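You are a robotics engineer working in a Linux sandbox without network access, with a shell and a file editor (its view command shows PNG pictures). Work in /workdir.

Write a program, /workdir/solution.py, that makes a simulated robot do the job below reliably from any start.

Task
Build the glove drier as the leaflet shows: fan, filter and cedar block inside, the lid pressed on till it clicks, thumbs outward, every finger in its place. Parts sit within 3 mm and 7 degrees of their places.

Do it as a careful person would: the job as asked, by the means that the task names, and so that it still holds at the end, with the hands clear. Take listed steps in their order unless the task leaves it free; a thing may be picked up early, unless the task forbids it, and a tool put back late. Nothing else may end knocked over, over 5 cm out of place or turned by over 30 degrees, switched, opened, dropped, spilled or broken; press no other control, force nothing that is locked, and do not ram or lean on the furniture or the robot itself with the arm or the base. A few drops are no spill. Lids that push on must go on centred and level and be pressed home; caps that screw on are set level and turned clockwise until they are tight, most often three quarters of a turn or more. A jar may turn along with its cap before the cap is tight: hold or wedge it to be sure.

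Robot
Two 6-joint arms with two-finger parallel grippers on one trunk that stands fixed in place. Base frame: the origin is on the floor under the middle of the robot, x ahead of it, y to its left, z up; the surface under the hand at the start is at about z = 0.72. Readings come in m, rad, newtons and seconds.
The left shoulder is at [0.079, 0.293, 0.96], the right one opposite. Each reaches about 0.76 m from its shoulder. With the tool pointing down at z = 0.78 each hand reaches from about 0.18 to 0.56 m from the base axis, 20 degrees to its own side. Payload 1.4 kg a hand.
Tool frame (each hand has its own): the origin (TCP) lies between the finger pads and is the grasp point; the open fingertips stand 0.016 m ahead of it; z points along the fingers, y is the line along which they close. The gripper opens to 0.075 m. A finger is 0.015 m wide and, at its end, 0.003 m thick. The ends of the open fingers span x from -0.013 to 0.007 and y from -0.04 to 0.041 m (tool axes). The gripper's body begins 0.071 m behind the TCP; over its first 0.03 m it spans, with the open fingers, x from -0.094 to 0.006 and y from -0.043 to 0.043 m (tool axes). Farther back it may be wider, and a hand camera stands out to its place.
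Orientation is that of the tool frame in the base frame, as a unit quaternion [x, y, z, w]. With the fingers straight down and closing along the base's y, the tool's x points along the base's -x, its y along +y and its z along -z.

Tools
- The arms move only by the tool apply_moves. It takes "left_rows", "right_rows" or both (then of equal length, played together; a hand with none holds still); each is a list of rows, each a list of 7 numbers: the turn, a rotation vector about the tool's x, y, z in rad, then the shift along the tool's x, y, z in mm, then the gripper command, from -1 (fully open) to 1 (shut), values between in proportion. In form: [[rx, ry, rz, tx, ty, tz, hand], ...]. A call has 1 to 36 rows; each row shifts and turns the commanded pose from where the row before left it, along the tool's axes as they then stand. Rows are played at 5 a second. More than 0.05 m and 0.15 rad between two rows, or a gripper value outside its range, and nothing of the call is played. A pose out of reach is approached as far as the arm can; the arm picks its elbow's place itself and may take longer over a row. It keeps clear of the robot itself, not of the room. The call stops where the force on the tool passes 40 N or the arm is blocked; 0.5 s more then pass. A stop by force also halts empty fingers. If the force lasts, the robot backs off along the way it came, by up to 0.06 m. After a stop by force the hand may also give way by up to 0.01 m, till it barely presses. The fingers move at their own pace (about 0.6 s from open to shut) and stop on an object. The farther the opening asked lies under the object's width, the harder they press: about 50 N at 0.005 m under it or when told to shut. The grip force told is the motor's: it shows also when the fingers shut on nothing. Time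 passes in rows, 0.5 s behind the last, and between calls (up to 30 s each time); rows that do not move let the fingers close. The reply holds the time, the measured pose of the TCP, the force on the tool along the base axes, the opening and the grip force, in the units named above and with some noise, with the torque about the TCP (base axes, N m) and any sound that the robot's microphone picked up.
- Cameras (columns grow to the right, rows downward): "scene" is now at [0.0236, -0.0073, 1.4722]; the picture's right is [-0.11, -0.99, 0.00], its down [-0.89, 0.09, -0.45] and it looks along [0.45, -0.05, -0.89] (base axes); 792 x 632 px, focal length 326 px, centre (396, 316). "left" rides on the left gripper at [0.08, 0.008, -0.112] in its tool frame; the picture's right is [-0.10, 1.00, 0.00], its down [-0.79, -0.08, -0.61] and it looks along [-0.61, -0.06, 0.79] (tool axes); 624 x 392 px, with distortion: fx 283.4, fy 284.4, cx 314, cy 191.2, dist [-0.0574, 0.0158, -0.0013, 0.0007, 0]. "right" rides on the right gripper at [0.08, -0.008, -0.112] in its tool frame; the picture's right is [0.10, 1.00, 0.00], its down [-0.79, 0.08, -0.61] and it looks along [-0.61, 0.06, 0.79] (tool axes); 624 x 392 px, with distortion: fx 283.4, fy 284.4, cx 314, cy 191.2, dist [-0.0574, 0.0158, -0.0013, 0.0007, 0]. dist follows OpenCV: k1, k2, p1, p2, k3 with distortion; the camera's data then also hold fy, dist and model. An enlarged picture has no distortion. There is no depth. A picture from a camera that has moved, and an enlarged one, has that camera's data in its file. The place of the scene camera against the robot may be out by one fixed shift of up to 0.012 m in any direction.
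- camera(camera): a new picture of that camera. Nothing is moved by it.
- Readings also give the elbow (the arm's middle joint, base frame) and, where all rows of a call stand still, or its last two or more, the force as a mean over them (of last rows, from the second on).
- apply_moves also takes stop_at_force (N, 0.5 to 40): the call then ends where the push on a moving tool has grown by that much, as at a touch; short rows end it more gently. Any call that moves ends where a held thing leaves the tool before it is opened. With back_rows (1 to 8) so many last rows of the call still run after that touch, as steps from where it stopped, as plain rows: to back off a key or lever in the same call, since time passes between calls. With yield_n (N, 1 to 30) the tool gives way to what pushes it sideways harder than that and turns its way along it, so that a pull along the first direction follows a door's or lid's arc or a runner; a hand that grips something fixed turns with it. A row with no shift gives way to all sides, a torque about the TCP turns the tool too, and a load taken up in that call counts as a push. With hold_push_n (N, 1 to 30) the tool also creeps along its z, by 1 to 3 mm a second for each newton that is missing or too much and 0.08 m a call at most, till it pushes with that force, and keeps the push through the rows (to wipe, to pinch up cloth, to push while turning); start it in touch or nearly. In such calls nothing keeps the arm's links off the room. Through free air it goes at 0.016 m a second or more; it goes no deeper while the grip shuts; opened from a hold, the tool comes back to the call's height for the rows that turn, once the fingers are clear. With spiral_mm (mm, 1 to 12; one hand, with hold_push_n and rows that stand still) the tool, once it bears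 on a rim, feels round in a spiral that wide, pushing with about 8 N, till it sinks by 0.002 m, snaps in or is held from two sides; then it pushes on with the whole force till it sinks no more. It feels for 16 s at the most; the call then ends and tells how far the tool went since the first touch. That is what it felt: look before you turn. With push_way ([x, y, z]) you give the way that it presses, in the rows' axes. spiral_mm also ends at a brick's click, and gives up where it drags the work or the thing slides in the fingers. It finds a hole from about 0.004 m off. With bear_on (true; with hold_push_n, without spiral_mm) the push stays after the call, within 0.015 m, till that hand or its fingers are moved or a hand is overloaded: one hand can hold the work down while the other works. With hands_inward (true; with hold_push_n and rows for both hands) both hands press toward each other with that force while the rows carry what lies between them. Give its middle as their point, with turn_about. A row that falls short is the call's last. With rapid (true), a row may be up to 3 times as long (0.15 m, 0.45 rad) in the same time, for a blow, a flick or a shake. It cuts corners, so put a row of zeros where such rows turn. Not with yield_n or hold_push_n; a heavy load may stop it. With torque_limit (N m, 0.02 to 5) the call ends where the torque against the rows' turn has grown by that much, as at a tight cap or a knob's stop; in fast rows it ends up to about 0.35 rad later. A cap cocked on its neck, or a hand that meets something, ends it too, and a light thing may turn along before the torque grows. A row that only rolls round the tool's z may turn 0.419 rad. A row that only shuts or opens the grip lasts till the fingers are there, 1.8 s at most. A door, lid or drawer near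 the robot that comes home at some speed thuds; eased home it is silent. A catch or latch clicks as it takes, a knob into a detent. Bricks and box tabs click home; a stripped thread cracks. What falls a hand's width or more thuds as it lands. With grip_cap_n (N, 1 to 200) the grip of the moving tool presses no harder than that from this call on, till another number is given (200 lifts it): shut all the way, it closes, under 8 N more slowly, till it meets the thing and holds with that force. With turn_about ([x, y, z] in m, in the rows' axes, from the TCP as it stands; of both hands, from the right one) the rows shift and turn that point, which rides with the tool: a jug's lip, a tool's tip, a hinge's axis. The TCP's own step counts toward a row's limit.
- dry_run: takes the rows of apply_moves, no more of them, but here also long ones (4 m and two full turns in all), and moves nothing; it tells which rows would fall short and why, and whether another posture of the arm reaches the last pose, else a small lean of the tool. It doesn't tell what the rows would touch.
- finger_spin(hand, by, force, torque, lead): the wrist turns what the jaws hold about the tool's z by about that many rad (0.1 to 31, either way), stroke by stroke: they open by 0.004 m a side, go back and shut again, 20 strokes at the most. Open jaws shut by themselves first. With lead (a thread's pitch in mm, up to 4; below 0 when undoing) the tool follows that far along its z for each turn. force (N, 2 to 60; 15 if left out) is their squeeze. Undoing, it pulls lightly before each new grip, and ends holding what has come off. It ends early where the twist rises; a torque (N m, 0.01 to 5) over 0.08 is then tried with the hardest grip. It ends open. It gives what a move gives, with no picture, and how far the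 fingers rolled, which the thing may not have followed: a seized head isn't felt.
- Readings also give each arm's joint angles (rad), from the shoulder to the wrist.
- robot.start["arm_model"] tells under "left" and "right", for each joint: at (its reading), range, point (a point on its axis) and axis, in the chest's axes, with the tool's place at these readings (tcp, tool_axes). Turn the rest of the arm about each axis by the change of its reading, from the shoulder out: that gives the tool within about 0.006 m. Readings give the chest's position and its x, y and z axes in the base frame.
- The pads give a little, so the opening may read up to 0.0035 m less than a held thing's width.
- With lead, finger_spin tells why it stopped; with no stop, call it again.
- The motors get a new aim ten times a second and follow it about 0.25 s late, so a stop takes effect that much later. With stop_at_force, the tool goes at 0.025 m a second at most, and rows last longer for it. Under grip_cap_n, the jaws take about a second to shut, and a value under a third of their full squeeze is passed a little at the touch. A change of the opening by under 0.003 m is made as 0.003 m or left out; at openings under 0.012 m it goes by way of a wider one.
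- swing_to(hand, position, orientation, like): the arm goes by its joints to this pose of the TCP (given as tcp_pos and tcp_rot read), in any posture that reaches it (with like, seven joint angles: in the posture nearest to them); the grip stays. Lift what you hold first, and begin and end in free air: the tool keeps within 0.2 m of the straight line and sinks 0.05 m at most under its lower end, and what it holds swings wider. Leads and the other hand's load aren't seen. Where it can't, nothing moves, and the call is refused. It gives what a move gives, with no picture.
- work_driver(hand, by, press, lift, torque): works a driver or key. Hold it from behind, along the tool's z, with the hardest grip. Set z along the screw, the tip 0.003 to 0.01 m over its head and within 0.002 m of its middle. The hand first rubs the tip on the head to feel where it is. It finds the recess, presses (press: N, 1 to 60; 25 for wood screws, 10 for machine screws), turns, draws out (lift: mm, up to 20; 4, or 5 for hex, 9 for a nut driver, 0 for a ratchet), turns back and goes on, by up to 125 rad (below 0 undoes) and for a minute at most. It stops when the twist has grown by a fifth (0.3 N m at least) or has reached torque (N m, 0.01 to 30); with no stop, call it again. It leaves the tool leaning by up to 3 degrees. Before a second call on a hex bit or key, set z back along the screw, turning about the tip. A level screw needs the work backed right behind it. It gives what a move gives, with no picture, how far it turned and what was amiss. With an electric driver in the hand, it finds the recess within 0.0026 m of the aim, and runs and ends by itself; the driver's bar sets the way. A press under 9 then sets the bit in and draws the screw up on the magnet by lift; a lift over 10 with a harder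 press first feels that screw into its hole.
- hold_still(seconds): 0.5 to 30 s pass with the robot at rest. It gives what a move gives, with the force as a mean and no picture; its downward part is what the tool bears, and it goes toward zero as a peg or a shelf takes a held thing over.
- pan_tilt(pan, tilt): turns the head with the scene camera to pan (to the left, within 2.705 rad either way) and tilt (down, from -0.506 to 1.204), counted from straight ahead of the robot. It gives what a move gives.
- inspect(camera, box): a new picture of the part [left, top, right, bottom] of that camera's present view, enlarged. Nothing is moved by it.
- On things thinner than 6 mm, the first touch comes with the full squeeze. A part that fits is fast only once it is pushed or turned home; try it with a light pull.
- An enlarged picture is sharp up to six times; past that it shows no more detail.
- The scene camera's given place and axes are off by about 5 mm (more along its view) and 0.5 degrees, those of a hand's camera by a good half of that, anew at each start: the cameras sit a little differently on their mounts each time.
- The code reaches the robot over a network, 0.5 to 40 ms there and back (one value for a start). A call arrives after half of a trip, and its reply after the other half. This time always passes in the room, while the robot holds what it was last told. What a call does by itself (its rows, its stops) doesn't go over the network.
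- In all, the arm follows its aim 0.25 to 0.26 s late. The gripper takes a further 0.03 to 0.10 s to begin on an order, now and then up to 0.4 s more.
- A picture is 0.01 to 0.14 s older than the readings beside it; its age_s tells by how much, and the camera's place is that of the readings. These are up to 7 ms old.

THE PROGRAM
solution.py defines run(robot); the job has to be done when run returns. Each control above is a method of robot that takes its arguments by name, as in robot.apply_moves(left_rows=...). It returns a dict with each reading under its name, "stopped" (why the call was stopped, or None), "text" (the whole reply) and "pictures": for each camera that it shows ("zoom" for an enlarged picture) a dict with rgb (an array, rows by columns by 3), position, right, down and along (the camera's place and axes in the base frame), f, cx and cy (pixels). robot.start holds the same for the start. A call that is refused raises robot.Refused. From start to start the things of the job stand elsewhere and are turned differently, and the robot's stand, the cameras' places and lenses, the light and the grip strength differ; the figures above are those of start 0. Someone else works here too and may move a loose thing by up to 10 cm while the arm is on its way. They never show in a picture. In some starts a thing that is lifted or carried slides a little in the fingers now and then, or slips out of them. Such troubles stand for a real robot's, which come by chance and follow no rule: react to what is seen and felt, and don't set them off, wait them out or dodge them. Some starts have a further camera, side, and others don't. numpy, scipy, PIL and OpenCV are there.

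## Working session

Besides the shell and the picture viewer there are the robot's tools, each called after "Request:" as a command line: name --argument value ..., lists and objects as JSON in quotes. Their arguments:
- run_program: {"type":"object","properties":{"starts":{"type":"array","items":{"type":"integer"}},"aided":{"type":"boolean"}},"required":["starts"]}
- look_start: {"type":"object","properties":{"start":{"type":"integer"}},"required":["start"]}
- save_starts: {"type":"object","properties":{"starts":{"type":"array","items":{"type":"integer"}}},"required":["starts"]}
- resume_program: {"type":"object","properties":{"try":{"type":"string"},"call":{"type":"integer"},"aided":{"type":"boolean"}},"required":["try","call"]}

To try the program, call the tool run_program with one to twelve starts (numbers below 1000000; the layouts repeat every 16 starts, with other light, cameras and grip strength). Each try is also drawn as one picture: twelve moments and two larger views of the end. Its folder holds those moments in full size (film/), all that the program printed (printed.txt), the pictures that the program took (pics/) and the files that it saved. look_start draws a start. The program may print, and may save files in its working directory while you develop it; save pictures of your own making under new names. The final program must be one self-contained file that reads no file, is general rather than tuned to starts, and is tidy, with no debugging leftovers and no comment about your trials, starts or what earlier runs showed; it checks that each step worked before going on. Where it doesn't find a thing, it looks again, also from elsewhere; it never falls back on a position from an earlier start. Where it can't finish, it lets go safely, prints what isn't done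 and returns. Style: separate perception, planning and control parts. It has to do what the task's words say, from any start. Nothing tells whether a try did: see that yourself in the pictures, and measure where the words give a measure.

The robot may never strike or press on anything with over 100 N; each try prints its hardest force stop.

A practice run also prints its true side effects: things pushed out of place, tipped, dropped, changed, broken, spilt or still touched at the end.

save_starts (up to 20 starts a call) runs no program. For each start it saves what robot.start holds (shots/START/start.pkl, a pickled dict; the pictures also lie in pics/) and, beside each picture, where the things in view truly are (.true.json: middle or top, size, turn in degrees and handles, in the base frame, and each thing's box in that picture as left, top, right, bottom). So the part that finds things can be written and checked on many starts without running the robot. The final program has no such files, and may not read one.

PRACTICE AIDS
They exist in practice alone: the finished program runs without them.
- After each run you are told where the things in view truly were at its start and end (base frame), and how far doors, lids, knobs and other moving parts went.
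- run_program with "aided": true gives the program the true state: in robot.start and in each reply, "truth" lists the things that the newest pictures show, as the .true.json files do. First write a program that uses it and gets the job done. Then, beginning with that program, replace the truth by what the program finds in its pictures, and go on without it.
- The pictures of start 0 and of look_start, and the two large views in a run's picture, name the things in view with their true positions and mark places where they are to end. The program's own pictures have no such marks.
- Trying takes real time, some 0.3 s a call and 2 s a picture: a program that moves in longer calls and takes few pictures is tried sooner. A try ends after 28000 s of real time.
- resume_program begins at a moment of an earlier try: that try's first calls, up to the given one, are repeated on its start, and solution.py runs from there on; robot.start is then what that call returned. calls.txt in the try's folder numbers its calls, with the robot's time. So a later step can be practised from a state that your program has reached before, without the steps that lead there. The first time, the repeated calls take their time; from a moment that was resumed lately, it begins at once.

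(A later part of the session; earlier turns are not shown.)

View /tmp/a.png

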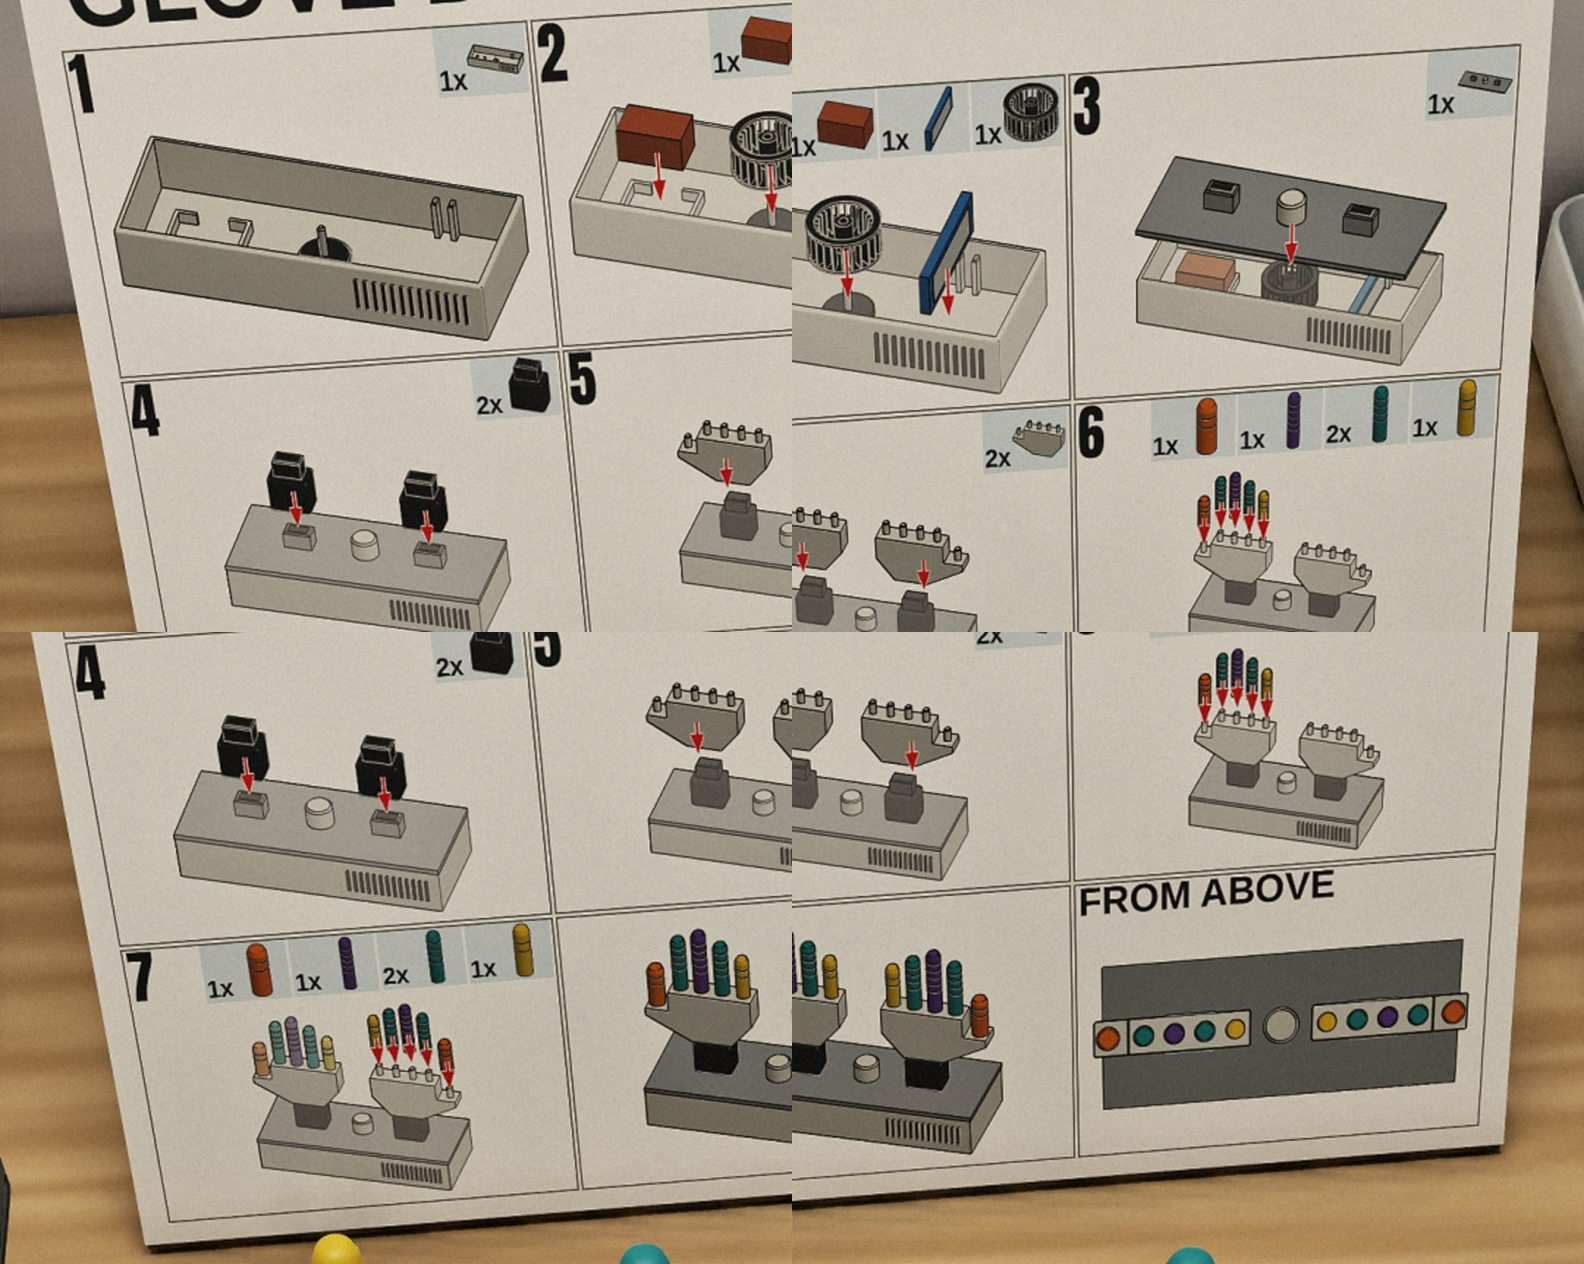

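View /tmp/b.png

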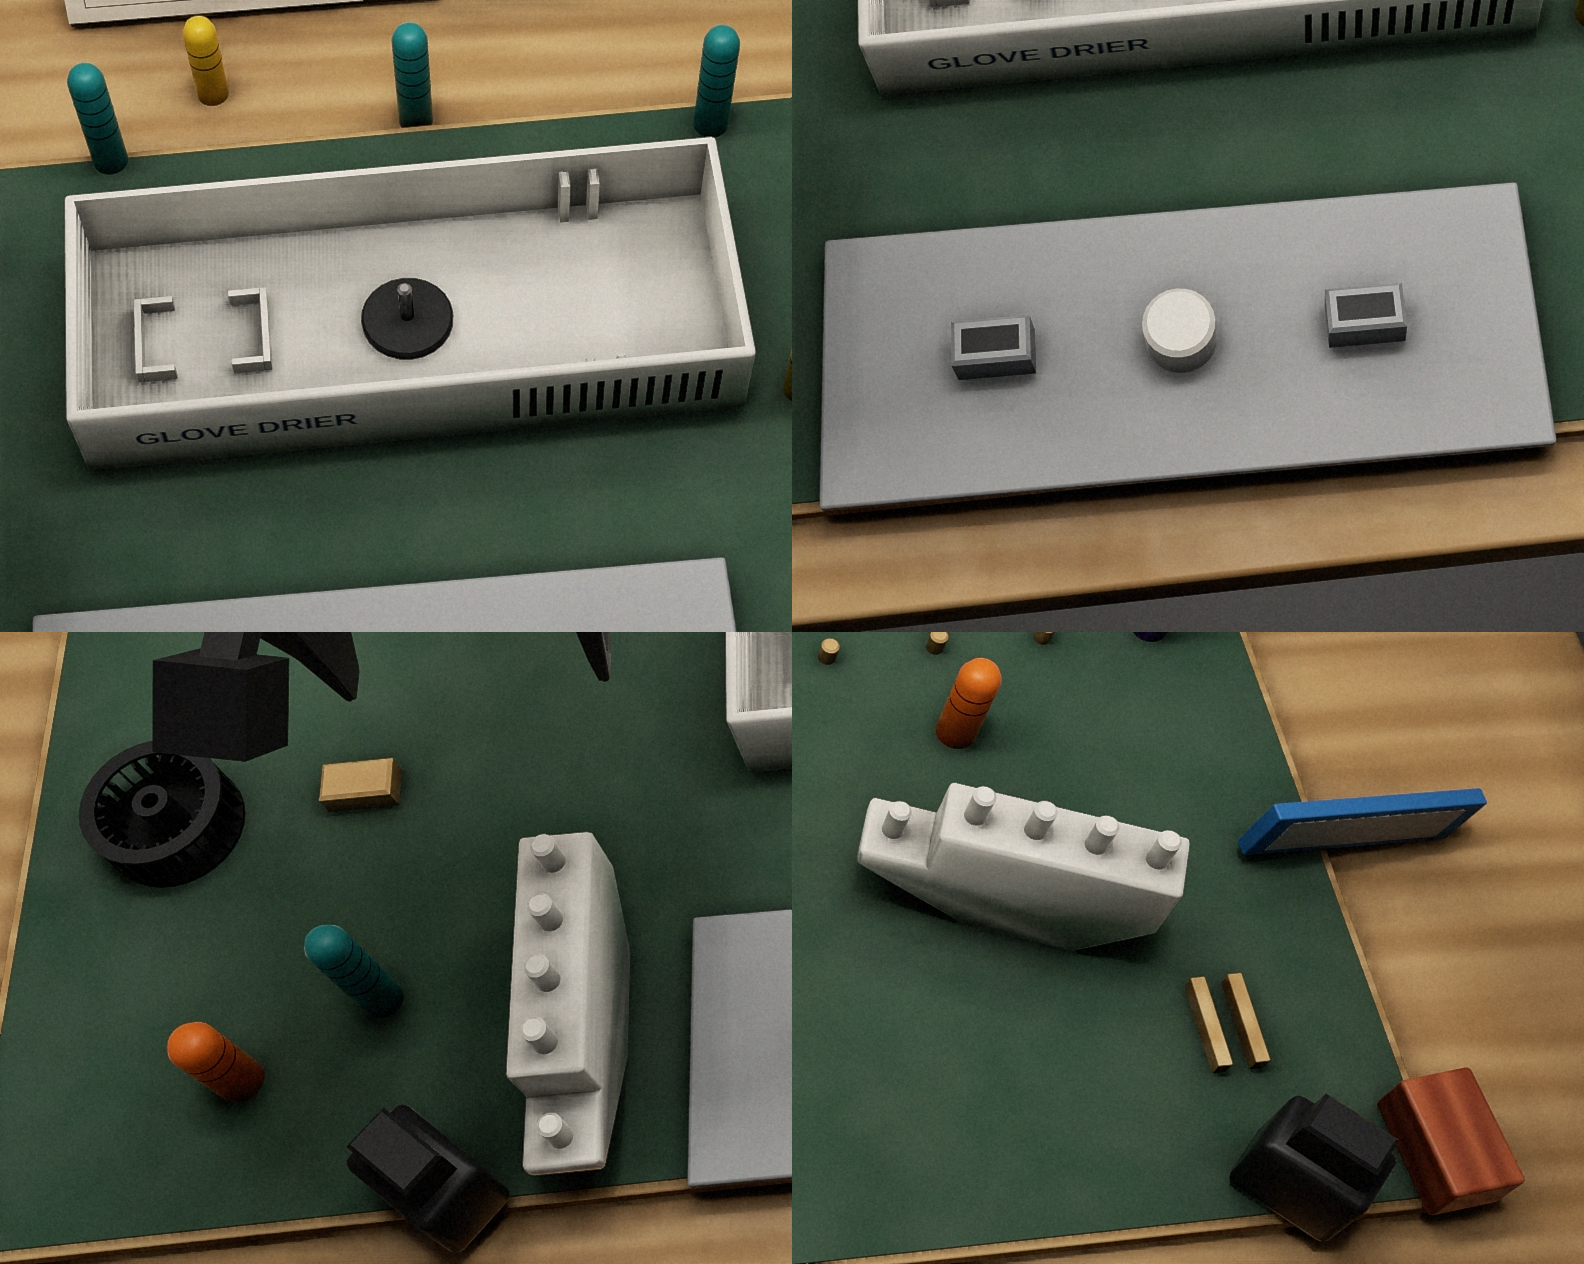

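View /tmp/m1.png

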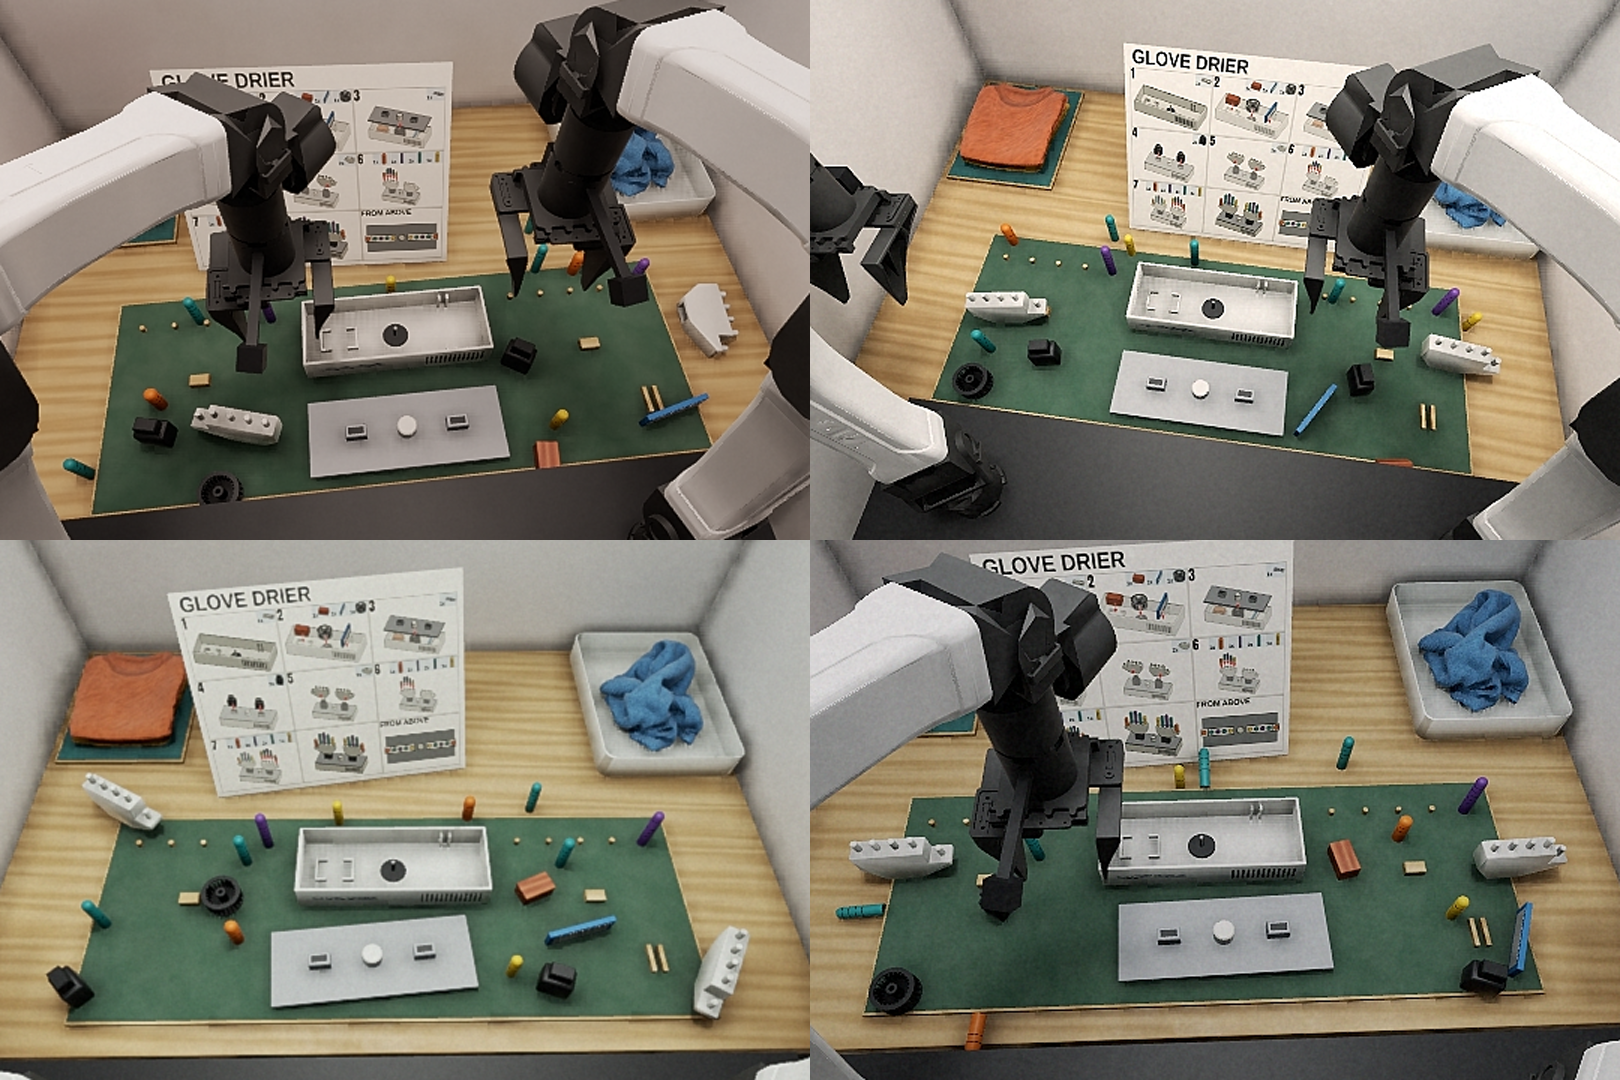

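View /tmp/m2.png

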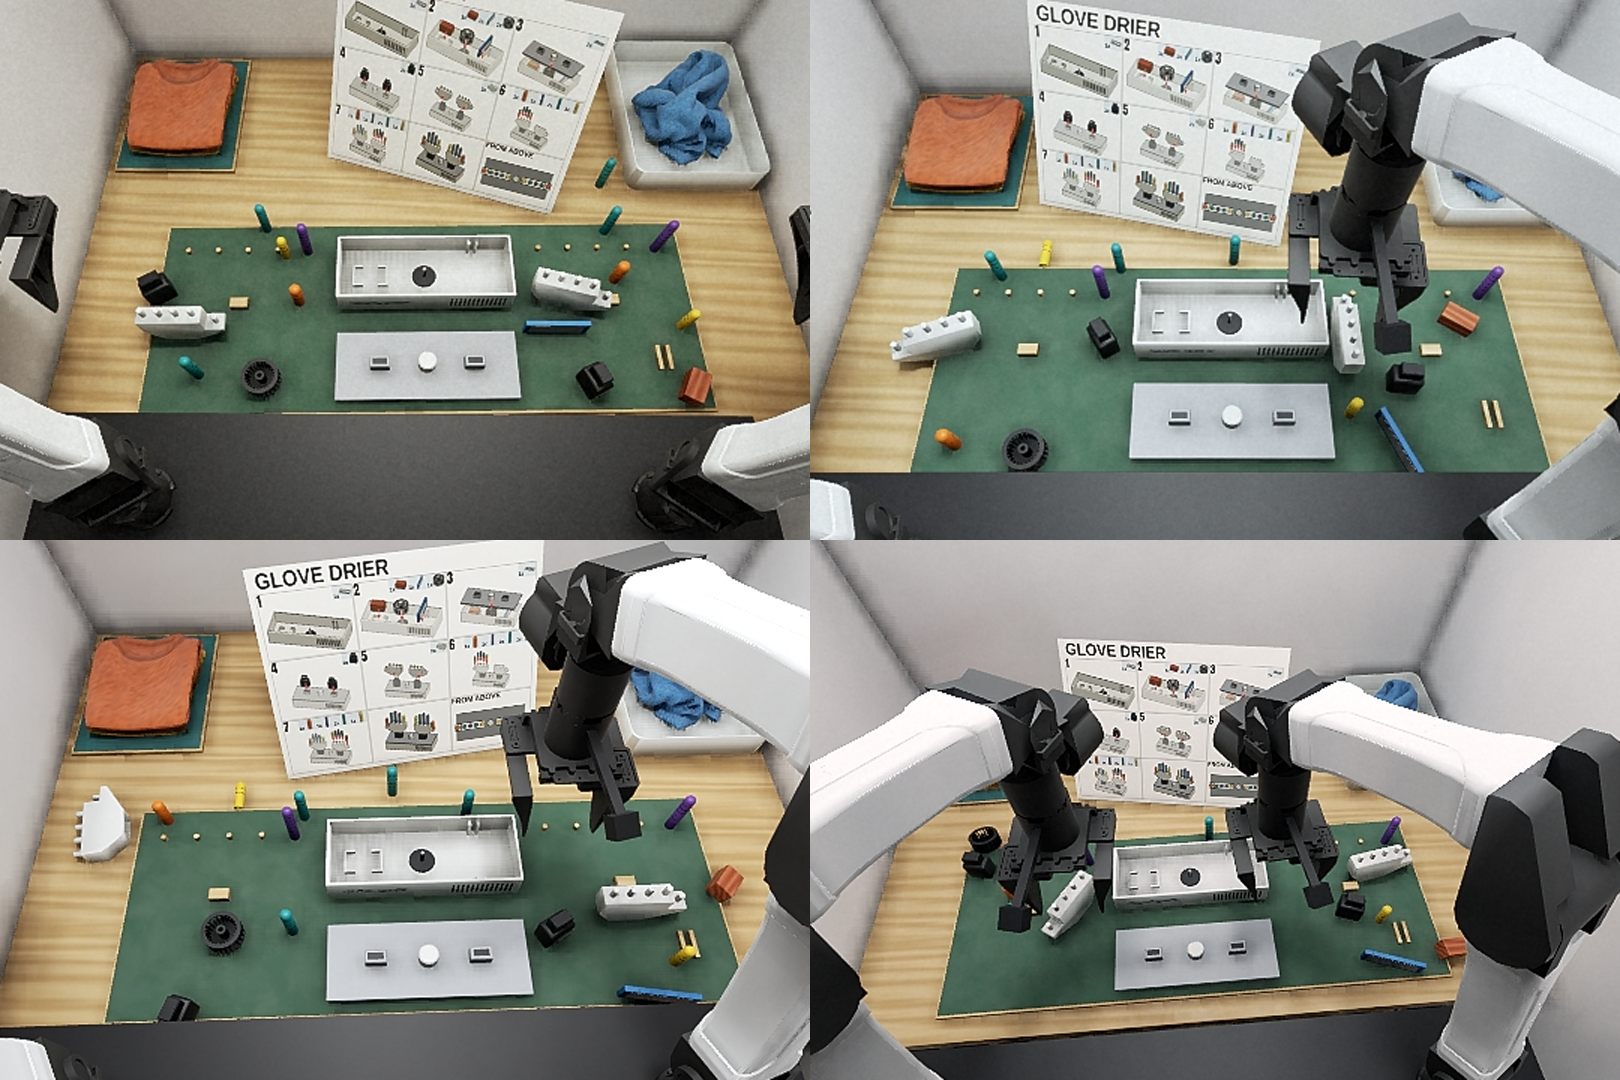

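View /tmp/m3.png

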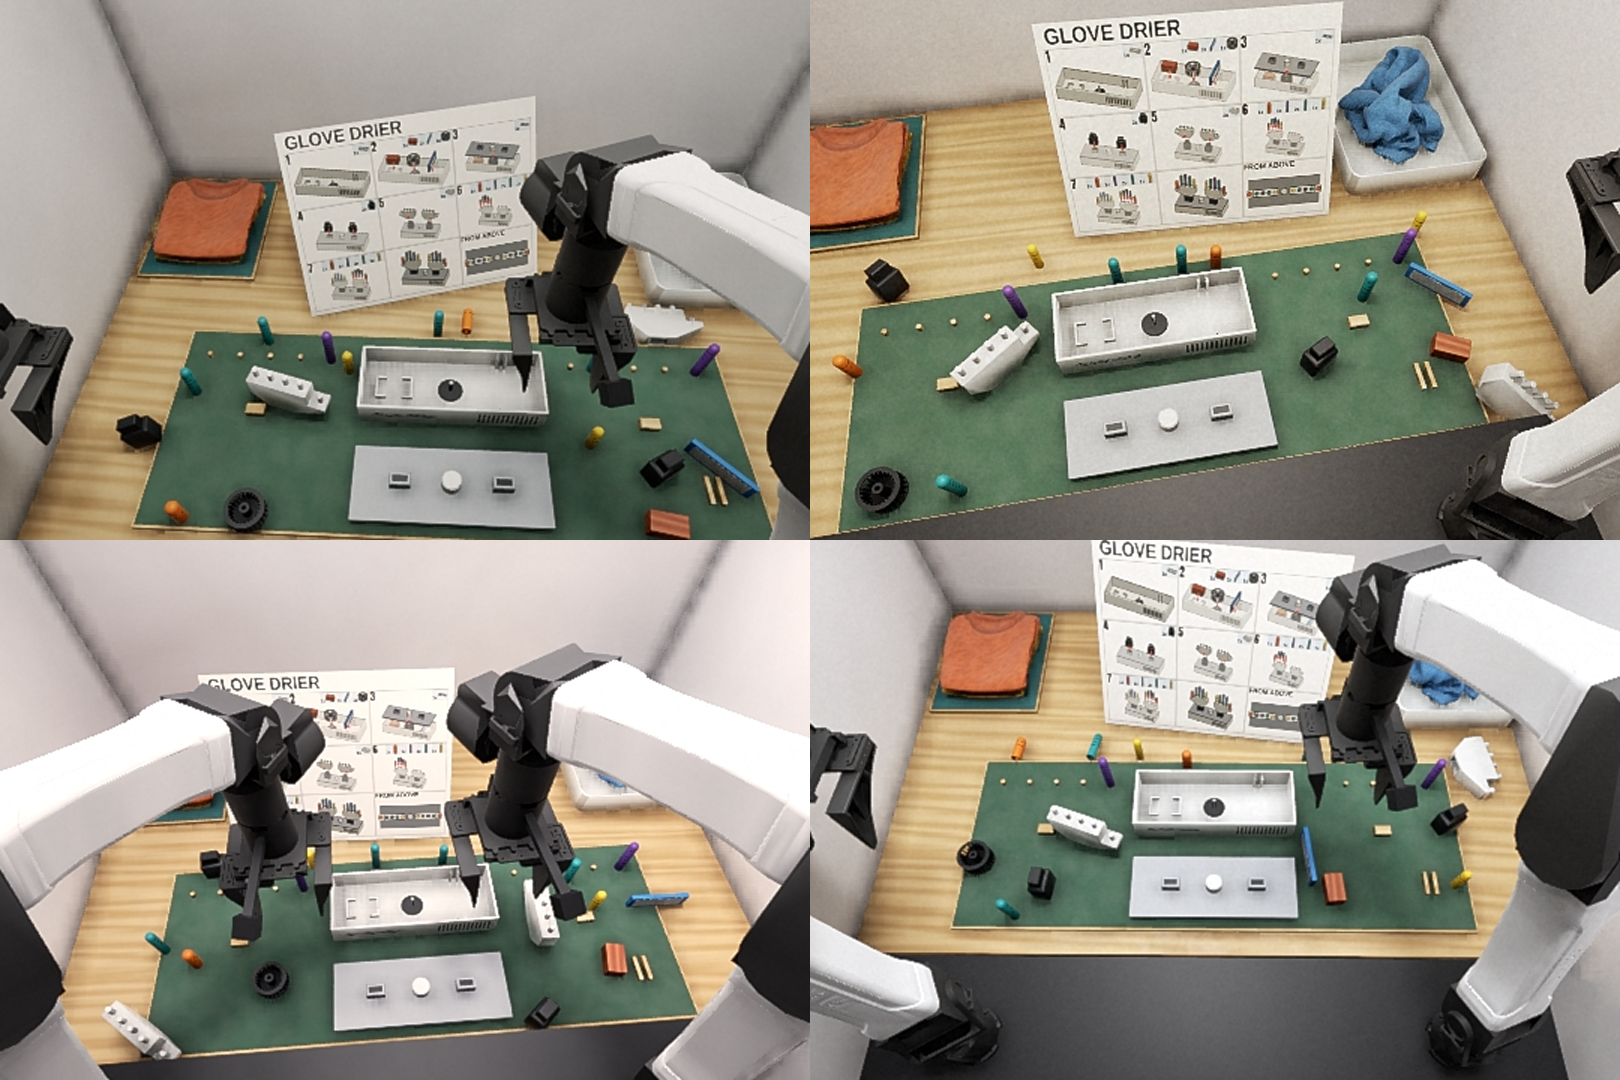

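```bash
cd /workdir; python3 -c "
import json
for s in range(16):
    T=json.load(open(f'shots/{s}/pics/000_scene.true.json'))['things']
    print(s,' | '.join(f\"{t['name'].split()[0][:4] if t['name']!='drier palm' else 'palm'} {t['centre'][0]:.3f} {t['centre'][1]:.3f} {t['foot_top_z'][0]*1000-720:.0f} y{t['yaw']:.0f}\"+(f\" T{t['tilt']}\" if t['tilt'] else '') for t in T))
"
```

```text
0 glov 0.470 0.000 9 y-90 | fan 0.417 0.377 9 y118 | air 0.407 -0.450 0 y-176 T9 | ceda 0.262 -0.438 9 y-174 | wris 0.248 0.256 9 y47 | palm 0.303 0.202 9 y180 | litt 0.615 0.081 0 y-97 | medi 0.330 0.286 9 y118 | long 0.525 0.195 9 y-90 | medi 0.589 -0.013 0 y60 | thum 0.302 0.339 9 y152 | wris 0.254 -0.376 9 y45 | palm 0.392 -0.288 9 y68 | litt 0.422 -0.165 9 y26 | medi 0.575 0.128 9 y-97 | long 0.525 -0.395 9 y-90
1 glov 0.420 -0.100 9 y-90 | fan 0.369 0.139 9 y-14 | air 0.428 -0.499 9 y171 | ceda 0.182 -0.364 0 y98 T24 | wris 0.231 0.227 9 y166 | palm 0.247 0.330 9 y-173 | litt 0.546 0.207 0 y111 | medi 0.217 0.175 9 y180 | long 0.475 0.095 9 y-90 | medi 0.510 0.171 9 y-155 | thum 0.295 0.182 9 y-61 | wris 0.375 -0.291 9 y162 | palm 0.375 -0.414 9 y-90 | litt 0.368 -0.508 9 y3 | medi 0.514 0.006 9 y-121 | long 0.475 -0.495 9 y-90
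2 glov 0.420 -0.050 9 y-90 | fan 0.212 0.259 9 y27 | air 0.363 -0.259 9 y-4 | ceda 0.309 -0.336 9 y118 | wris 0.495 0.376 9 y-1 | palm 0.311 0.315 9 y99 | litt 0.576 0.104 0 y81 | medi 0.349 0.156 9 y112 | long 0.475 0.145 9 y-90 | medi 0.420 0.251 9 y-119 | thum 0.314 0.221 9 y-21 | wris 0.308 -0.233 9 y-24 | litt 0.363 -0.461 9 y-109 | medi 0.525 0.058 9 y-116 | long 0.475 -0.445 9 y-90 | medi 0.489 -0.245 9 y118
3 glov 0.470 0.000 9 y-90 | fan 0.567 0.437 9 y135 | air 0.279 -0.465 0 y90 T95 | ceda 0.288 -0.333 9 y-96 | wris 0.365 0.201 9 y174 | palm 0.411 0.509 0 y-12 T90 | litt 0.491 0.318 9 y95 | medi 0.413 0.206 9 y-78 | long 0.525 0.195 9 y-90 | medi 0.610 0.069 0 y95 | thum 0.246 0.289 9 y-86 | wris 0.450 -0.278 9 y-50 | palm 0.463 -0.438 9 y-173 | litt 0.416 -0.175 9 y-1 | medi 0.487 -0.160 9 y-178 | long 0.525 -0.395 9 y-90
4 glov 0.420 -0.050 9 y-90 | fan 0.202 0.211 9 y-95 | air 0.252 -0.440 9 y-166 | ceda 0.198 -0.239 9 y-7 | wris 0.294 0.302 9 y-102 | palm 0.289 0.186 9 y74 | litt 0.500 -0.051 9 y37 | medi 0.252 0.398 0 y153 | long 0.475 0.145 9 y-90 | medi 0.483 0.257 9 y-96 | thum 0.344 0.306 9 y105 | wris 0.358 -0.231 9 y57 | palm 0.397 -0.555 0 y174 T90 | litt 0.252 -0.266 9 y-175 | medi 0.526 -0.299 9 y28 | long 0.475 -0.445 9 y-90
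5 glov 0.420 0.050 9 y-90 | fan 0.230 0.422 9 y-32 | air 0.258 -0.137 9 y-123 | ceda 0.182 -0.262 0 y-82 T24 | wris 0.291 0.315 9 y-79 | palm 0.360 0.391 8 y-82 T2 | litt 0.521 0.218 9 y-113 | medi 0.294 0.417 9 y-165 | long 0.475 0.245 9 y-90 | medi 0.555 0.259 0 y-90 | thum 0.514 0.444 9 y-15 | wris 0.317 -0.206 9 y-168 | palm 0.375 -0.364 9 y-97 | litt 0.455 -0.398 0 y168 | medi 0.517 0.097 9 y52 | long 0.475 -0.345 9 y-90
6 glov 0.470 0.000 9 y-90 | fan 0.427 0.251 9 y8 | air 0.364 -0.265 9 y-165 | ceda 0.435 -0.210 9 y-66 | wris 0.285 0.429 9 y44 | palm 0.576 0.416 9 y-120 | litt 0.568 0.086 9 y113 | medi 0.388 0.417 9 y174 | long 0.525 0.195 9 y-90 | medi 0.493 0.225 9 y163 | thum 0.362 0.223 9 y31 | wris 0.287 -0.218 9 y-109 | palm 0.288 -0.432 9 y149 | litt 0.307 -0.163 9 y179 | medi 0.485 -0.258 9 y-128 | long 0.525 -0.395 9 y-90
7 glov 0.470 0.000 9 y-90 | fan 0.267 0.395 9 y-172 | air 0.309 -0.416 9 y-112 | ceda 0.439 -0.200 9 y-168 | wris 0.388 0.275 9 y151 | palm 0.451 0.407 9 y-87 | litt 0.588 0.030 0 y150 | medi 0.388 0.473 -3 y-176 T90 | long 0.525 0.195 9 y-90 | medi 0.466 0.234 9 y-76 | thum 0.212 0.291 -3 y86 T90 | wris 0.255 -0.352 9 y69 | palm 0.423 -0.437 9 y-88 | litt 0.353 -0.339 9 y-169 | medi 0.611 -0.008 -1 y-82 T76 | long 0.525 -0.395 9 y-90
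8 glov 0.426 -0.034 9 y-89 | fan 0.248 0.216 9 y-115 | air 0.334 -0.240 9 y180 | ceda 0.237 -0.440 9 y-27 | wris 0.393 0.394 9 y121 | palm 0.329 0.336 9 y-89 | litt 0.470 0.198 9 y76 | medi 0.257 0.316 9 y-98 | long 0.478 0.162 9 y-89 | medi 0.523 0.236 9 y-158 | thum 0.383 0.170 9 y149 | wris 0.244 -0.286 9 y-156 | palm 0.386 -0.264 9 y-105 | litt 0.343 -0.445 9 y-106 | medi 0.629 -0.357 0 y-118 | long 0.488 -0.428 9 y-89
9 glov 0.420 -0.050 9 y-90 | fan 0.220 0.230 9 y-4 | air 0.230 -0.277 9 y-67 | ceda 0.425 -0.399 9 y55 | wris 0.386 0.137 9 y-147 | palm 0.377 0.375 9 y110 | litt 0.556 0.249 -3 y88 T90 | medi 0.508 0.312 9 y137 | long 0.475 0.145 9 y-90 | medi 0.523 0.123 9 y-20 | thum 0.232 0.332 9 y-62 | wris 0.322 -0.298 9 y83 | palm 0.389 -0.218 9 y0 | litt 0.277 -0.219 9 y-66 | medi 0.546 -0.060 0 y52 | long 0.475 -0.445 9 y-90
10 glov 0.420 -0.050 9 y-90 | fan 0.313 0.237 9 y85 | air 0.201 -0.356 9 y-9 | ceda 0.366 -0.496 0 y136 T17 | wris 0.195 0.280 9 y-19 | palm 0.505 0.447 0 y9 T90 | litt 0.555 0.238 -3 y90 T90 | medi 0.317 0.141 9 y98 | long 0.475 0.145 9 y-90 | medi 0.510 0.131 9 y-83 | thum 0.510 0.346 9 y108 | wris 0.299 -0.229 9 y-61 | palm 0.330 -0.353 9 y-90 | litt 0.252 -0.397 9 y173 | medi 0.504 -0.124 9 y-122 | long 0.475 -0.445 9 y-90
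11 glov 0.470 0.000 9 y-90 | fan 0.592 0.406 -2 y166 T14 | air 0.270 -0.335 9 y-19 | ceda 0.286 -0.447 0 y-81 T17 | wris 0.521 0.401 9 y-100 | palm 0.413 0.219 9 y146 | litt 0.607 0.226 0 y-93 T90 | medi 0.408 0.311 9 y-79 | long 0.525 0.195 9 y-90 | medi 0.600 0.161 0 y-122 | thum 0.457 0.332 9 y59 | wris 0.375 -0.285 9 y69 | palm 0.457 -0.356 9 y-79 | litt 0.354 -0.339 9 y53 | medi 0.565 -0.044 9 y148 | long 0.525 -0.395 9 y-90
12 glov 0.470 -0.050 9 y-90 | fan 0.266 0.231 9 y-159 | air 0.355 -0.431 9 y-45 | ceda 0.270 -0.338 9 y-100 | wris 0.374 0.411 0 y106 T14 | palm 0.440 0.194 9 y-105 | litt 0.505 0.113 9 y59 | medi 0.456 0.352 9 y26 | long 0.525 0.145 9 y-90 | medi 0.558 0.254 9 y36 | thum 0.256 0.321 9 y-172 | wris 0.348 -0.346 9 y120 | palm 0.620 -0.413 0 y-92 T90 | litt 0.390 -0.257 9 y132 | medi 0.590 -0.030 0 y-90 | long 0.525 -0.445 9 y-90
13 glov 0.420 0.000 9 y-90 | fan 0.236 0.378 9 y-72 | air 0.412 -0.434 9 y136 | ceda 0.308 -0.417 9 y-116 | wris 0.555 0.391 0 y140 T11 | palm 0.391 0.220 9 y-51 | litt 0.567 0.169 0 y-104 | medi 0.221 0.282 9 y112 | long 0.475 0.195 9 y-90 | medi 0.505 0.046 9 y-18 | thum 0.418 0.434 9 y-127 | wris 0.322 -0.223 9 y-62 | palm 0.213 -0.473 -25 y-128 T28 | litt 0.522 -0.436 9 y-169 | medi 0.511 -0.055 9 y-70 | long 0.475 -0.395 9 y-90
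14 glov 0.420 -0.050 9 y-90 | fan 0.299 0.192 9 y-77 | air 0.394 -0.483 9 y179 | ceda 0.290 -0.374 9 y169 | wris 0.524 0.305 9 y96 | palm 0.219 0.367 9 y-128 | litt 0.522 0.128 9 y53 | medi 0.370 0.378 9 y85 | long 0.475 0.145 9 y-90 | medi 0.516 0.009 9 y-131 | thum 0.341 0.320 9 y169 | wris 0.207 -0.232 9 y-50 | palm 0.378 -0.263 9 y-1 | litt 0.396 -0.373 9 y-173 | medi 0.504 -0.114 9 y-25 | long 0.475 -0.445 9 y-90
15 glov 0.470 0.000 9 y-90 | fan 0.365 0.413 9 y20 | air 0.369 -0.163 9 y95 | ceda 0.310 -0.202 9 y4 | wris 0.313 0.288 9 y-6 | palm 0.407 0.219 9 y-110 | litt 0.594 0.145 0 y-123 | medi 0.263 0.333 9 y-67 | long 0.525 0.195 9 y-90 | medi 0.611 0.233 -4 y73 T99 | thum 0.607 0.381 -1 y83 T90 | wris 0.439 -0.414 9 y-65 | palm 0.562 -0.496 0 y-173 T90 | litt 0.324 -0.413 9 y-103 | medi 0.624 -0.301 0 y89 | long 0.525 -0.395 9 y-90
```

```bash
cd /workdir; cat > solution.py <<'E'
import pickle, numpy as np, time, os, sys
def run(robot):
    print(os.getcwd(), sys.path[:3], os.cpu_count())
    def T(name,**k):
        t=time.time()
        try: r=getattr(robot,name)(**k)
        except robot.Refused as e:
            print(name,'REFUSED',e); return
        print('==',name,{a:b for a,b in k.items() if 'rows' not in a},'%.2fs'%(time.time()-t),list(r.get('pictures',{})),[x for x in r if x not in robot.start])
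        print(r['text'] if name in('dry_run','inspect','camera') or n[0]<1 else [l for l in r['text'].split('\n') if not l.startswith(('right','chest','head'))])
        n[0]+=1
        return r
    n=[0]
    T('apply_moves',left_rows=[[0,0,0,0,10,0,-1]]*10)
    T('hold_still',seconds=1)
    T('apply_moves',left_rows=[[0,0,0,0,0,1,-1]]+[[0,0,0,0,0,0,-1]]*2)
    T('apply_moves',left_rows=[[0,0,0,0,0,1,-1]]+[[0,0,0,0,0,0,-1]]*2)
    T('apply_moves',left_rows=[[0,0,0,0,0,0,0]]*3)
    T('swing_to',hand='left',position=[0.35,0.3,0.92],orientation=[0,1,0,0])
    T('hold_still',seconds=1)
    T('camera',camera='left')
    T('inspect',camera='left',box=[200,100,400,225])
    T('pan_tilt',pan=0.,tilt=1.05)
    T('dry_run',left_rows=[[0,0,0,-200,0,0,-1],[0,0,0,-200,0,0,-1]])
    T('apply_moves',left_rows=[[0,0,0,0,0,0,-1]]*36)
E
```

```text
(no output)
```

Request:
run_program --starts '[0]'

```text
start 0: the program ran to its end; ended at 19 s after 12 calls; force stops 0; side effects: none; picture: runs/003_start0/film.png
truly, at the start (base frame, m): glove drier base middle [0.47, 0.0, 0.752], turned -90.0 degrees; fan wheel middle [0.417, 0.377, 0.741], turned 118.0 degrees; air filter middle [0.407, -0.45, 0.743], turned -176.0 degrees; cedar block middle [0.262, -0.438, 0.741], turned -174.0 degrees; wrist tube middle [0.248, 0.256, 0.758], turned 47.0 degrees; drier palm middle [0.303, 0.202, 0.768], turned 180.0 degrees; little finger tube middle [0.615, 0.081, 0.745], turned -97.0 degrees; medium finger tube middle [0.33, 0.286, 0.761], turned 118.0 degrees; long finger tube middle [0.525, 0.195, 0.766], turned -90.0 degrees; medium finger tube middle [0.589, -0.013, 0.752], turned 60.0 degrees; thumb tube middle [0.302, 0.339, 0.753], turned 152.0 degrees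; wrist tube middle [0.254, -0.376, 0.758], turned 45.0 degrees; drier palm middle [0.392, -0.288, 0.768], turned 68.0 degrees; little finger tube middle [0.422, -0.165, 0.754], turned 26.0 degrees; medium finger tube middle [0.575, 0.128, 0.761], turned -97.0 degrees; long finger tube middle [0.525, -0.395, 0.766], turned -90.0 degrees
truly, at the end (base frame, m): glove drier base middle [0.47, 0.0, 0.752], turned -90.0 degrees; fan wheel middle [0.417, 0.377, 0.741], turned 118.0 degrees; air filter middle [0.407, -0.45, 0.743], turned -176.0 degrees; cedar block middle [0.262, -0.438, 0.741], turned -174.0 degrees; wrist tube middle [0.248, 0.256, 0.758], turned 47.0 degrees; drier palm middle [0.303, 0.202, 0.768], turned 180.0 degrees; little finger tube middle [0.615, 0.081, 0.745], turned -97.0 degrees; medium finger tube middle [0.33, 0.286, 0.761], turned 118.0 degrees; long finger tube middle [0.525, 0.195, 0.766], turned -90.0 degrees; medium finger tube middle [0.589, -0.013, 0.752], turned 60.0 degrees; thumb tube middle [0.302, 0.339, 0.753], turned 152.0 degrees; wrist tube middle [0.254, -0.376, 0.758], turned 45.0 degrees; drier palm middle [0.392, -0.288, 0.768], turned 68.0 degrees; little finger tube middle [0.422, -0.165, 0.754], turned 26.0 degrees; medium finger tube middle [0.575, 0.128, 0.761], turned -97.0 degrees; long finger tube middle [0.525, -0.395, 0.766], turned -90.0 degrees
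, 0.04, 0.03]', 'left_width: 0.038', 'left_finger_force: 0.1', 'left_joint angles: [0.054, 0.265, 0.0, 1.663, 1.23, 1.571, 0.051]', 'left_elbow: [0.1489, 0.2952, 1.215]', "left joints allow a turn about the tool's z of: [2.094, -2.094]"]
== swing_to {'hand': 'left', 'position': [0.35, 0.3, 0.92], 'orientation': [0, 1, 0, 0]} 0.41s [] []
['clock: 8.6', 'left_tcp_pos: [0.347, 0.2985, 0.9222]', 'left_tcp_rot: [-0.004, 1.0, 0.001, -0.01]', 'left_wrist_force: [0.7, -0.7, 0.9]', 'left_moment: [0.03, 0.02, -0.02]', 'left_width: 0.038', 'left_finger_force: 0.1', 'left_joint angles: [0.003, 0.265, 0.0, 1.758, 1.14, 1.573, 0.014]', 'left_elbow: [0.1489, 0.3, 1.215]']
== hold_still {'seconds': 1} 0.70s [] ['left_mean force', 'right_mean force']
['clock: 10.1', 'left_tcp_pos: [0.3506, 0.2991, 0.9204]', 'left_tcp_rot: [-0.002, 1.0, 0.001, -0.003]', 'left_wrist_force: [2.4, -0.7, -0.3]', 'left_mean force: [2.09, -0.41, 0.61]', 'left_moment: [0.0, 0.05, 0.04]', 'left_width: 0.038', 'left_finger_force: 0.1', 'left_joint angles: [0.003, 0.265, 0.0, 1.761, 1.121, 1.573, 0.007]', 'left_elbow: [0.1489, 0.3, 1.215]']
== camera {'camera': 'left'} 0.48s ['left'] ['taken']
taken
== inspect {'camera': 'left', 'box': [200, 100, 400, 225]} 0.37s ['zoom'] ['3.08 times; it has an f, cx and cy of its own']
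3.08 times; it has an f, cx and cy of its own
== pan_tilt {'pan': 0.0, 'tilt': 1.05} 0.52s [] []
['clock: 11.3', 'left_tcp_pos: [0.3505, 0.2991, 0.9203]', 'left_tcp_rot: [-0.002, 1.0, 0.001, -0.003]', 'left_wrist_force: [1.5, -0.1, 0.5]', 'left_moment: [0.02, 0.02, 0.01]', 'left_width: 0.038', 'left_finger_force: 0.1', 'left_joint angles: [0.003, 0.265, 0.0, 1.761, 1.121, 1.573, 0.007]', 'left_elbow: [0.1489, 0.3, 1.215]']
== dry_run {} 0.17s [] ['left hand would fall short']
left hand would fall short: row 1, 2 (row 1: joint 4 at its end (1 is at the shoulder); short by 0.048 m and 0.0 rad; no clear posture reaches the last pose from here)
== apply_moves {} 3.48s [] ['left_mean force', 'right_mean force', "left joints allow a turn about the tool's z of"]
['clock: 19.3', 'left_tcp_pos: [0.3505, 0.2992, 0.92]', 'left_tcp_rot: [-0.002, 1.0, 0.001, -0.002]', 'left_wrist_force: [2.4, -0.9, 1.1]', 'left_mean force: [1.95, -0.2, 0.61]', 'left_moment: [-0.03, 0.01, -0.02]', 'left_width: 0.075', 'left_finger_force: 0.1', 'left_joint angles: [0.003, 0.265, 0.0, 1.763, 1.117, 1.573, 0.007]', 'left_elbow: [0.1489, 0.3, 1.215]', "left joints allow a turn about the tool's z of: [2.094, -2.094]"]
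```

```bash
cd /workdir; cat runs/003*/printed.txt; ls runs/003*/pics
```

```text
== apply_moves {} 1.28s [] ["left joints allow a turn about the tool's z of"]
clock: 2.6
left_tcp_pos: [0.3511, 0.2814, 0.9465]
left_tcp_rot: [-0.003, 1.0, 0.001, -0.01]
left_wrist_force: [2.1, 0.4, 0.7]
left_moment: [0.01, 0.01, 0.02]
left_width: 0.075
left_finger_force: 0.0
left_joint angles: [0.054, 0.267, 0.0, 1.66, 1.236, 1.571, 0.059]
left_elbow: [0.1489, 0.2952, 1.215]
right_tcp_pos: [0.262, -0.4592, 0.9857]
right_tcp_rot: [0.006, 1.0, -0.001, -0.004]
right_wrist_force: [0.2, 0.3, 0.2]
right_moment: [0.01, 0.02, 0.03]
right_width: 0.075
right_finger_force: 0.2
right_joint angles: [-0.574, 0.084, 0.0, 1.716, 1.346, 1.576, -0.56]
right_elbow: [0.096, -0.323, 1.2231]
left joints allow a turn about the tool's z of: [2.094, -2.094]
chest position: [-0.0, -0.0001, 0.96]
chest axes: [[1.0, 0.0, 0.0], [0.0, 1.0, 0.0], [0.0, 0.0, 1.0]]
head pan, tilt: [-0.106, 1.101]
== hold_still {'seconds': 1} 0.71s [] ['left_mean force', 'right_mean force']
['clock: 4.1', 'left_tcp_pos: [0.3511, 0.2817, 0.9465]', 'left_tcp_rot: [0.0, 1.0, 0.001, -0.01]', 'left_wrist_force: [2.9, -0.4, 0.6]', 'left_mean force: [3.31, -0.6, 0.66]', 'left_moment: [0.01, 0.02, 0.01]', 'left_width: 0.075', 'left_finger_force: 0.0', 'left_joint angles: [0.054, 0.265, 0.0, 1.66, 1.236, 1.571, 0.054]', 'left_elbow: [0.1489, 0.2952, 1.215]']
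== apply_moves {} 0.56s [] ['left_mean force', 'right_mean force', "left joints allow a turn about the tool's z of"]
['clock: 5.3', 'left_tcp_pos: [0.351, 0.2819, 0.9465]', 'left_tcp_rot: [0.001, 1.0, 0.001, -0.01]', 'left_wrist_force: [3.7, -0.4, 0.6]', 'left_mean force: [2.78, -0.97, 0.63]', 'left_moment: [0.06, 0.06, 0.03]', 'left_width: 0.075', 'left_finger_force: 0.1', 'left_joint angles: [0.054, 0.265, 0.0, 1.66, 1.236, 1.571, 0.052]', 'left_elbow: [0.1489, 0.2952, 1.215]', "left joints allow a turn about the tool's z of: [2.094, -2.094]"]
== apply_moves {} 0.74s [] ['left_mean force', 'right_mean force', "left joints allow a turn about the tool's z of"]
['clock: 6.4', 'left_tcp_pos: [0.3511, 0.2817, 0.9458]', 'left_tcp_rot: [0.001, 1.0, 0.0, -0.009]', 'left_wrist_force: [2.7, 0.4, 1.4]', 'left_mean force: [2.98, -0.43, 0.88]', 'left_moment: [0.02, 0.07, 0.0]', 'left_width: 0.075', 'left_finger_force: 0.1', 'left_joint angles: [0.054, 0.265, 0.0, 1.663, 1.23, 1.571, 0.052]', 'left_elbow: [0.1489, 0.2952, 1.215]', "left joints allow a turn about the tool's z of: [2.094, -2.094]"]
== apply_moves {} 0.68s [] ['left_mean force', 'right_mean force', "left joints allow a turn about the tool's z of"]
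['clock: 7.8', 'left_tcp_pos: [0.351, 0.2818, 0.9458]', 'left_tcp_rot: [0.002, 1.0, 0.0, -0.009]', 'left_wrist_force: [1.9, -0.9, -0.3]', 'left_mean force: [2.52, -0.44, 0.43]', 'left_moment: [0.02, 0.04, 0.03]', 'left_width: 0.038', 'left_finger_force: 0.1', 'left_joint angles: [0.054, 0.265, 0.0, 1.663, 1.23, 1.571, 0.051]', 'left_elbow: [0.1489, 0.2952, 1.215]', "left joints allow a turn about the tool's z of: [2.094, -2.094]"]
== swing_to {'hand': 'left', 'position': [0.35, 0.3, 0.92], 'orientation': [0, 1, 0, 0]} 0.41s [] []
['clock: 8.6', 'left_tcp_pos: [0.347, 0.2985, 0.9222]', 'left_tcp_rot: [-0.004, 1.0, 0.001, -0.01]', 'left_wrist_force: [0.7, -0.7, 0.9]', 'left_moment: [0.03, 0.02, -0.02]', 'left_width: 0.038', 'left_finger_force: 0.1', 'left_joint angles: [0.003, 0.265, 0.0, 1.758, 1.14, 1.573, 0.014]', 'left_elbow: [0.1489, 0.3, 1.215]']
== hold_still {'seconds': 1} 0.70s [] ['left_mean force', 'right_mean force']
['clock: 10.1', 'left_tcp_pos: [0.3506, 0.2991, 0.9204]', 'left_tcp_rot: [-0.002, 1.0, 0.001, -0.003]', 'left_wrist_force: [2.4, -0.7, -0.3]', 'left_mean force: [2.09, -0.41, 0.61]', 'left_moment: [0.0, 0.05, 0.04]', 'left_width: 0.038', 'left_finger_force: 0.1', 'left_joint angles: [0.003, 0.265, 0.0, 1.761, 1.121, 1.573, 0.007]', 'left_elbow: [0.1489, 0.3, 1.215]']
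== camera {'camera': 'left'} 0.48s ['left'] ['taken']
taken
== inspect {'camera': 'left', 'box': [200, 100, 400, 225]} 0.37s ['zoom'] ['3.08 times; it has an f, cx and cy of its own']
3.08 times; it has an f, cx and cy of its own
== pan_tilt {'pan': 0.0, 'tilt': 1.05} 0.52s [] []
['clock: 11.3', 'left_tcp_pos: [0.3505, 0.2991, 0.9203]', 'left_tcp_rot: [-0.002, 1.0, 0.001, -0.003]', 'left_wrist_force: [1.5, -0.1, 0.5]', 'left_moment: [0.02, 0.02, 0.01]', 'left_width: 0.038', 'left_finger_force: 0.1', 'left_joint angles: [0.003, 0.265, 0.0, 1.761, 1.121, 1.573, 0.007]', 'left_elbow: [0.1489, 0.3, 1.215]']
== dry_run {} 0.17s [] ['left hand would fall short']
left hand would fall short: row 1, 2 (row 1: joint 4 at its end (1 is at the shoulder); short by 0.048 m and 0.0 rad; no clear posture reaches the last pose from here)
== apply_moves {} 3.48s [] ['left_mean force', 'right_mean force', "left joints allow a turn about the tool's z of"]
['clock: 19.3', 'left_tcp_pos: [0.3505, 0.2992, 0.92]', 'left_tcp_rot: [-0.002, 1.0, 0.001, -0.002]', 'left_wrist_force: [2.4, -0.9, 1.1]', 'left_mean force: [1.95, -0.2, 0.61]', 'left_moment: [-0.03, 0.01, -0.02]', 'left_width: 0.075', 'left_finger_force: 0.1', 'left_joint angles: [0.003, 0.265, 0.0, 1.763, 1.117, 1.573, 0.007]', 'left_elbow: [0.1489, 0.3, 1.215]', "left joints allow a turn about the tool's z of: [2.094, -2.094]"]
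000_left.json
000_left.png
000_right.json
000_right.png
000_scene.json
000_scene.png
009_left.json
009_left.png
010_zoom.json
010_zoom.png
```

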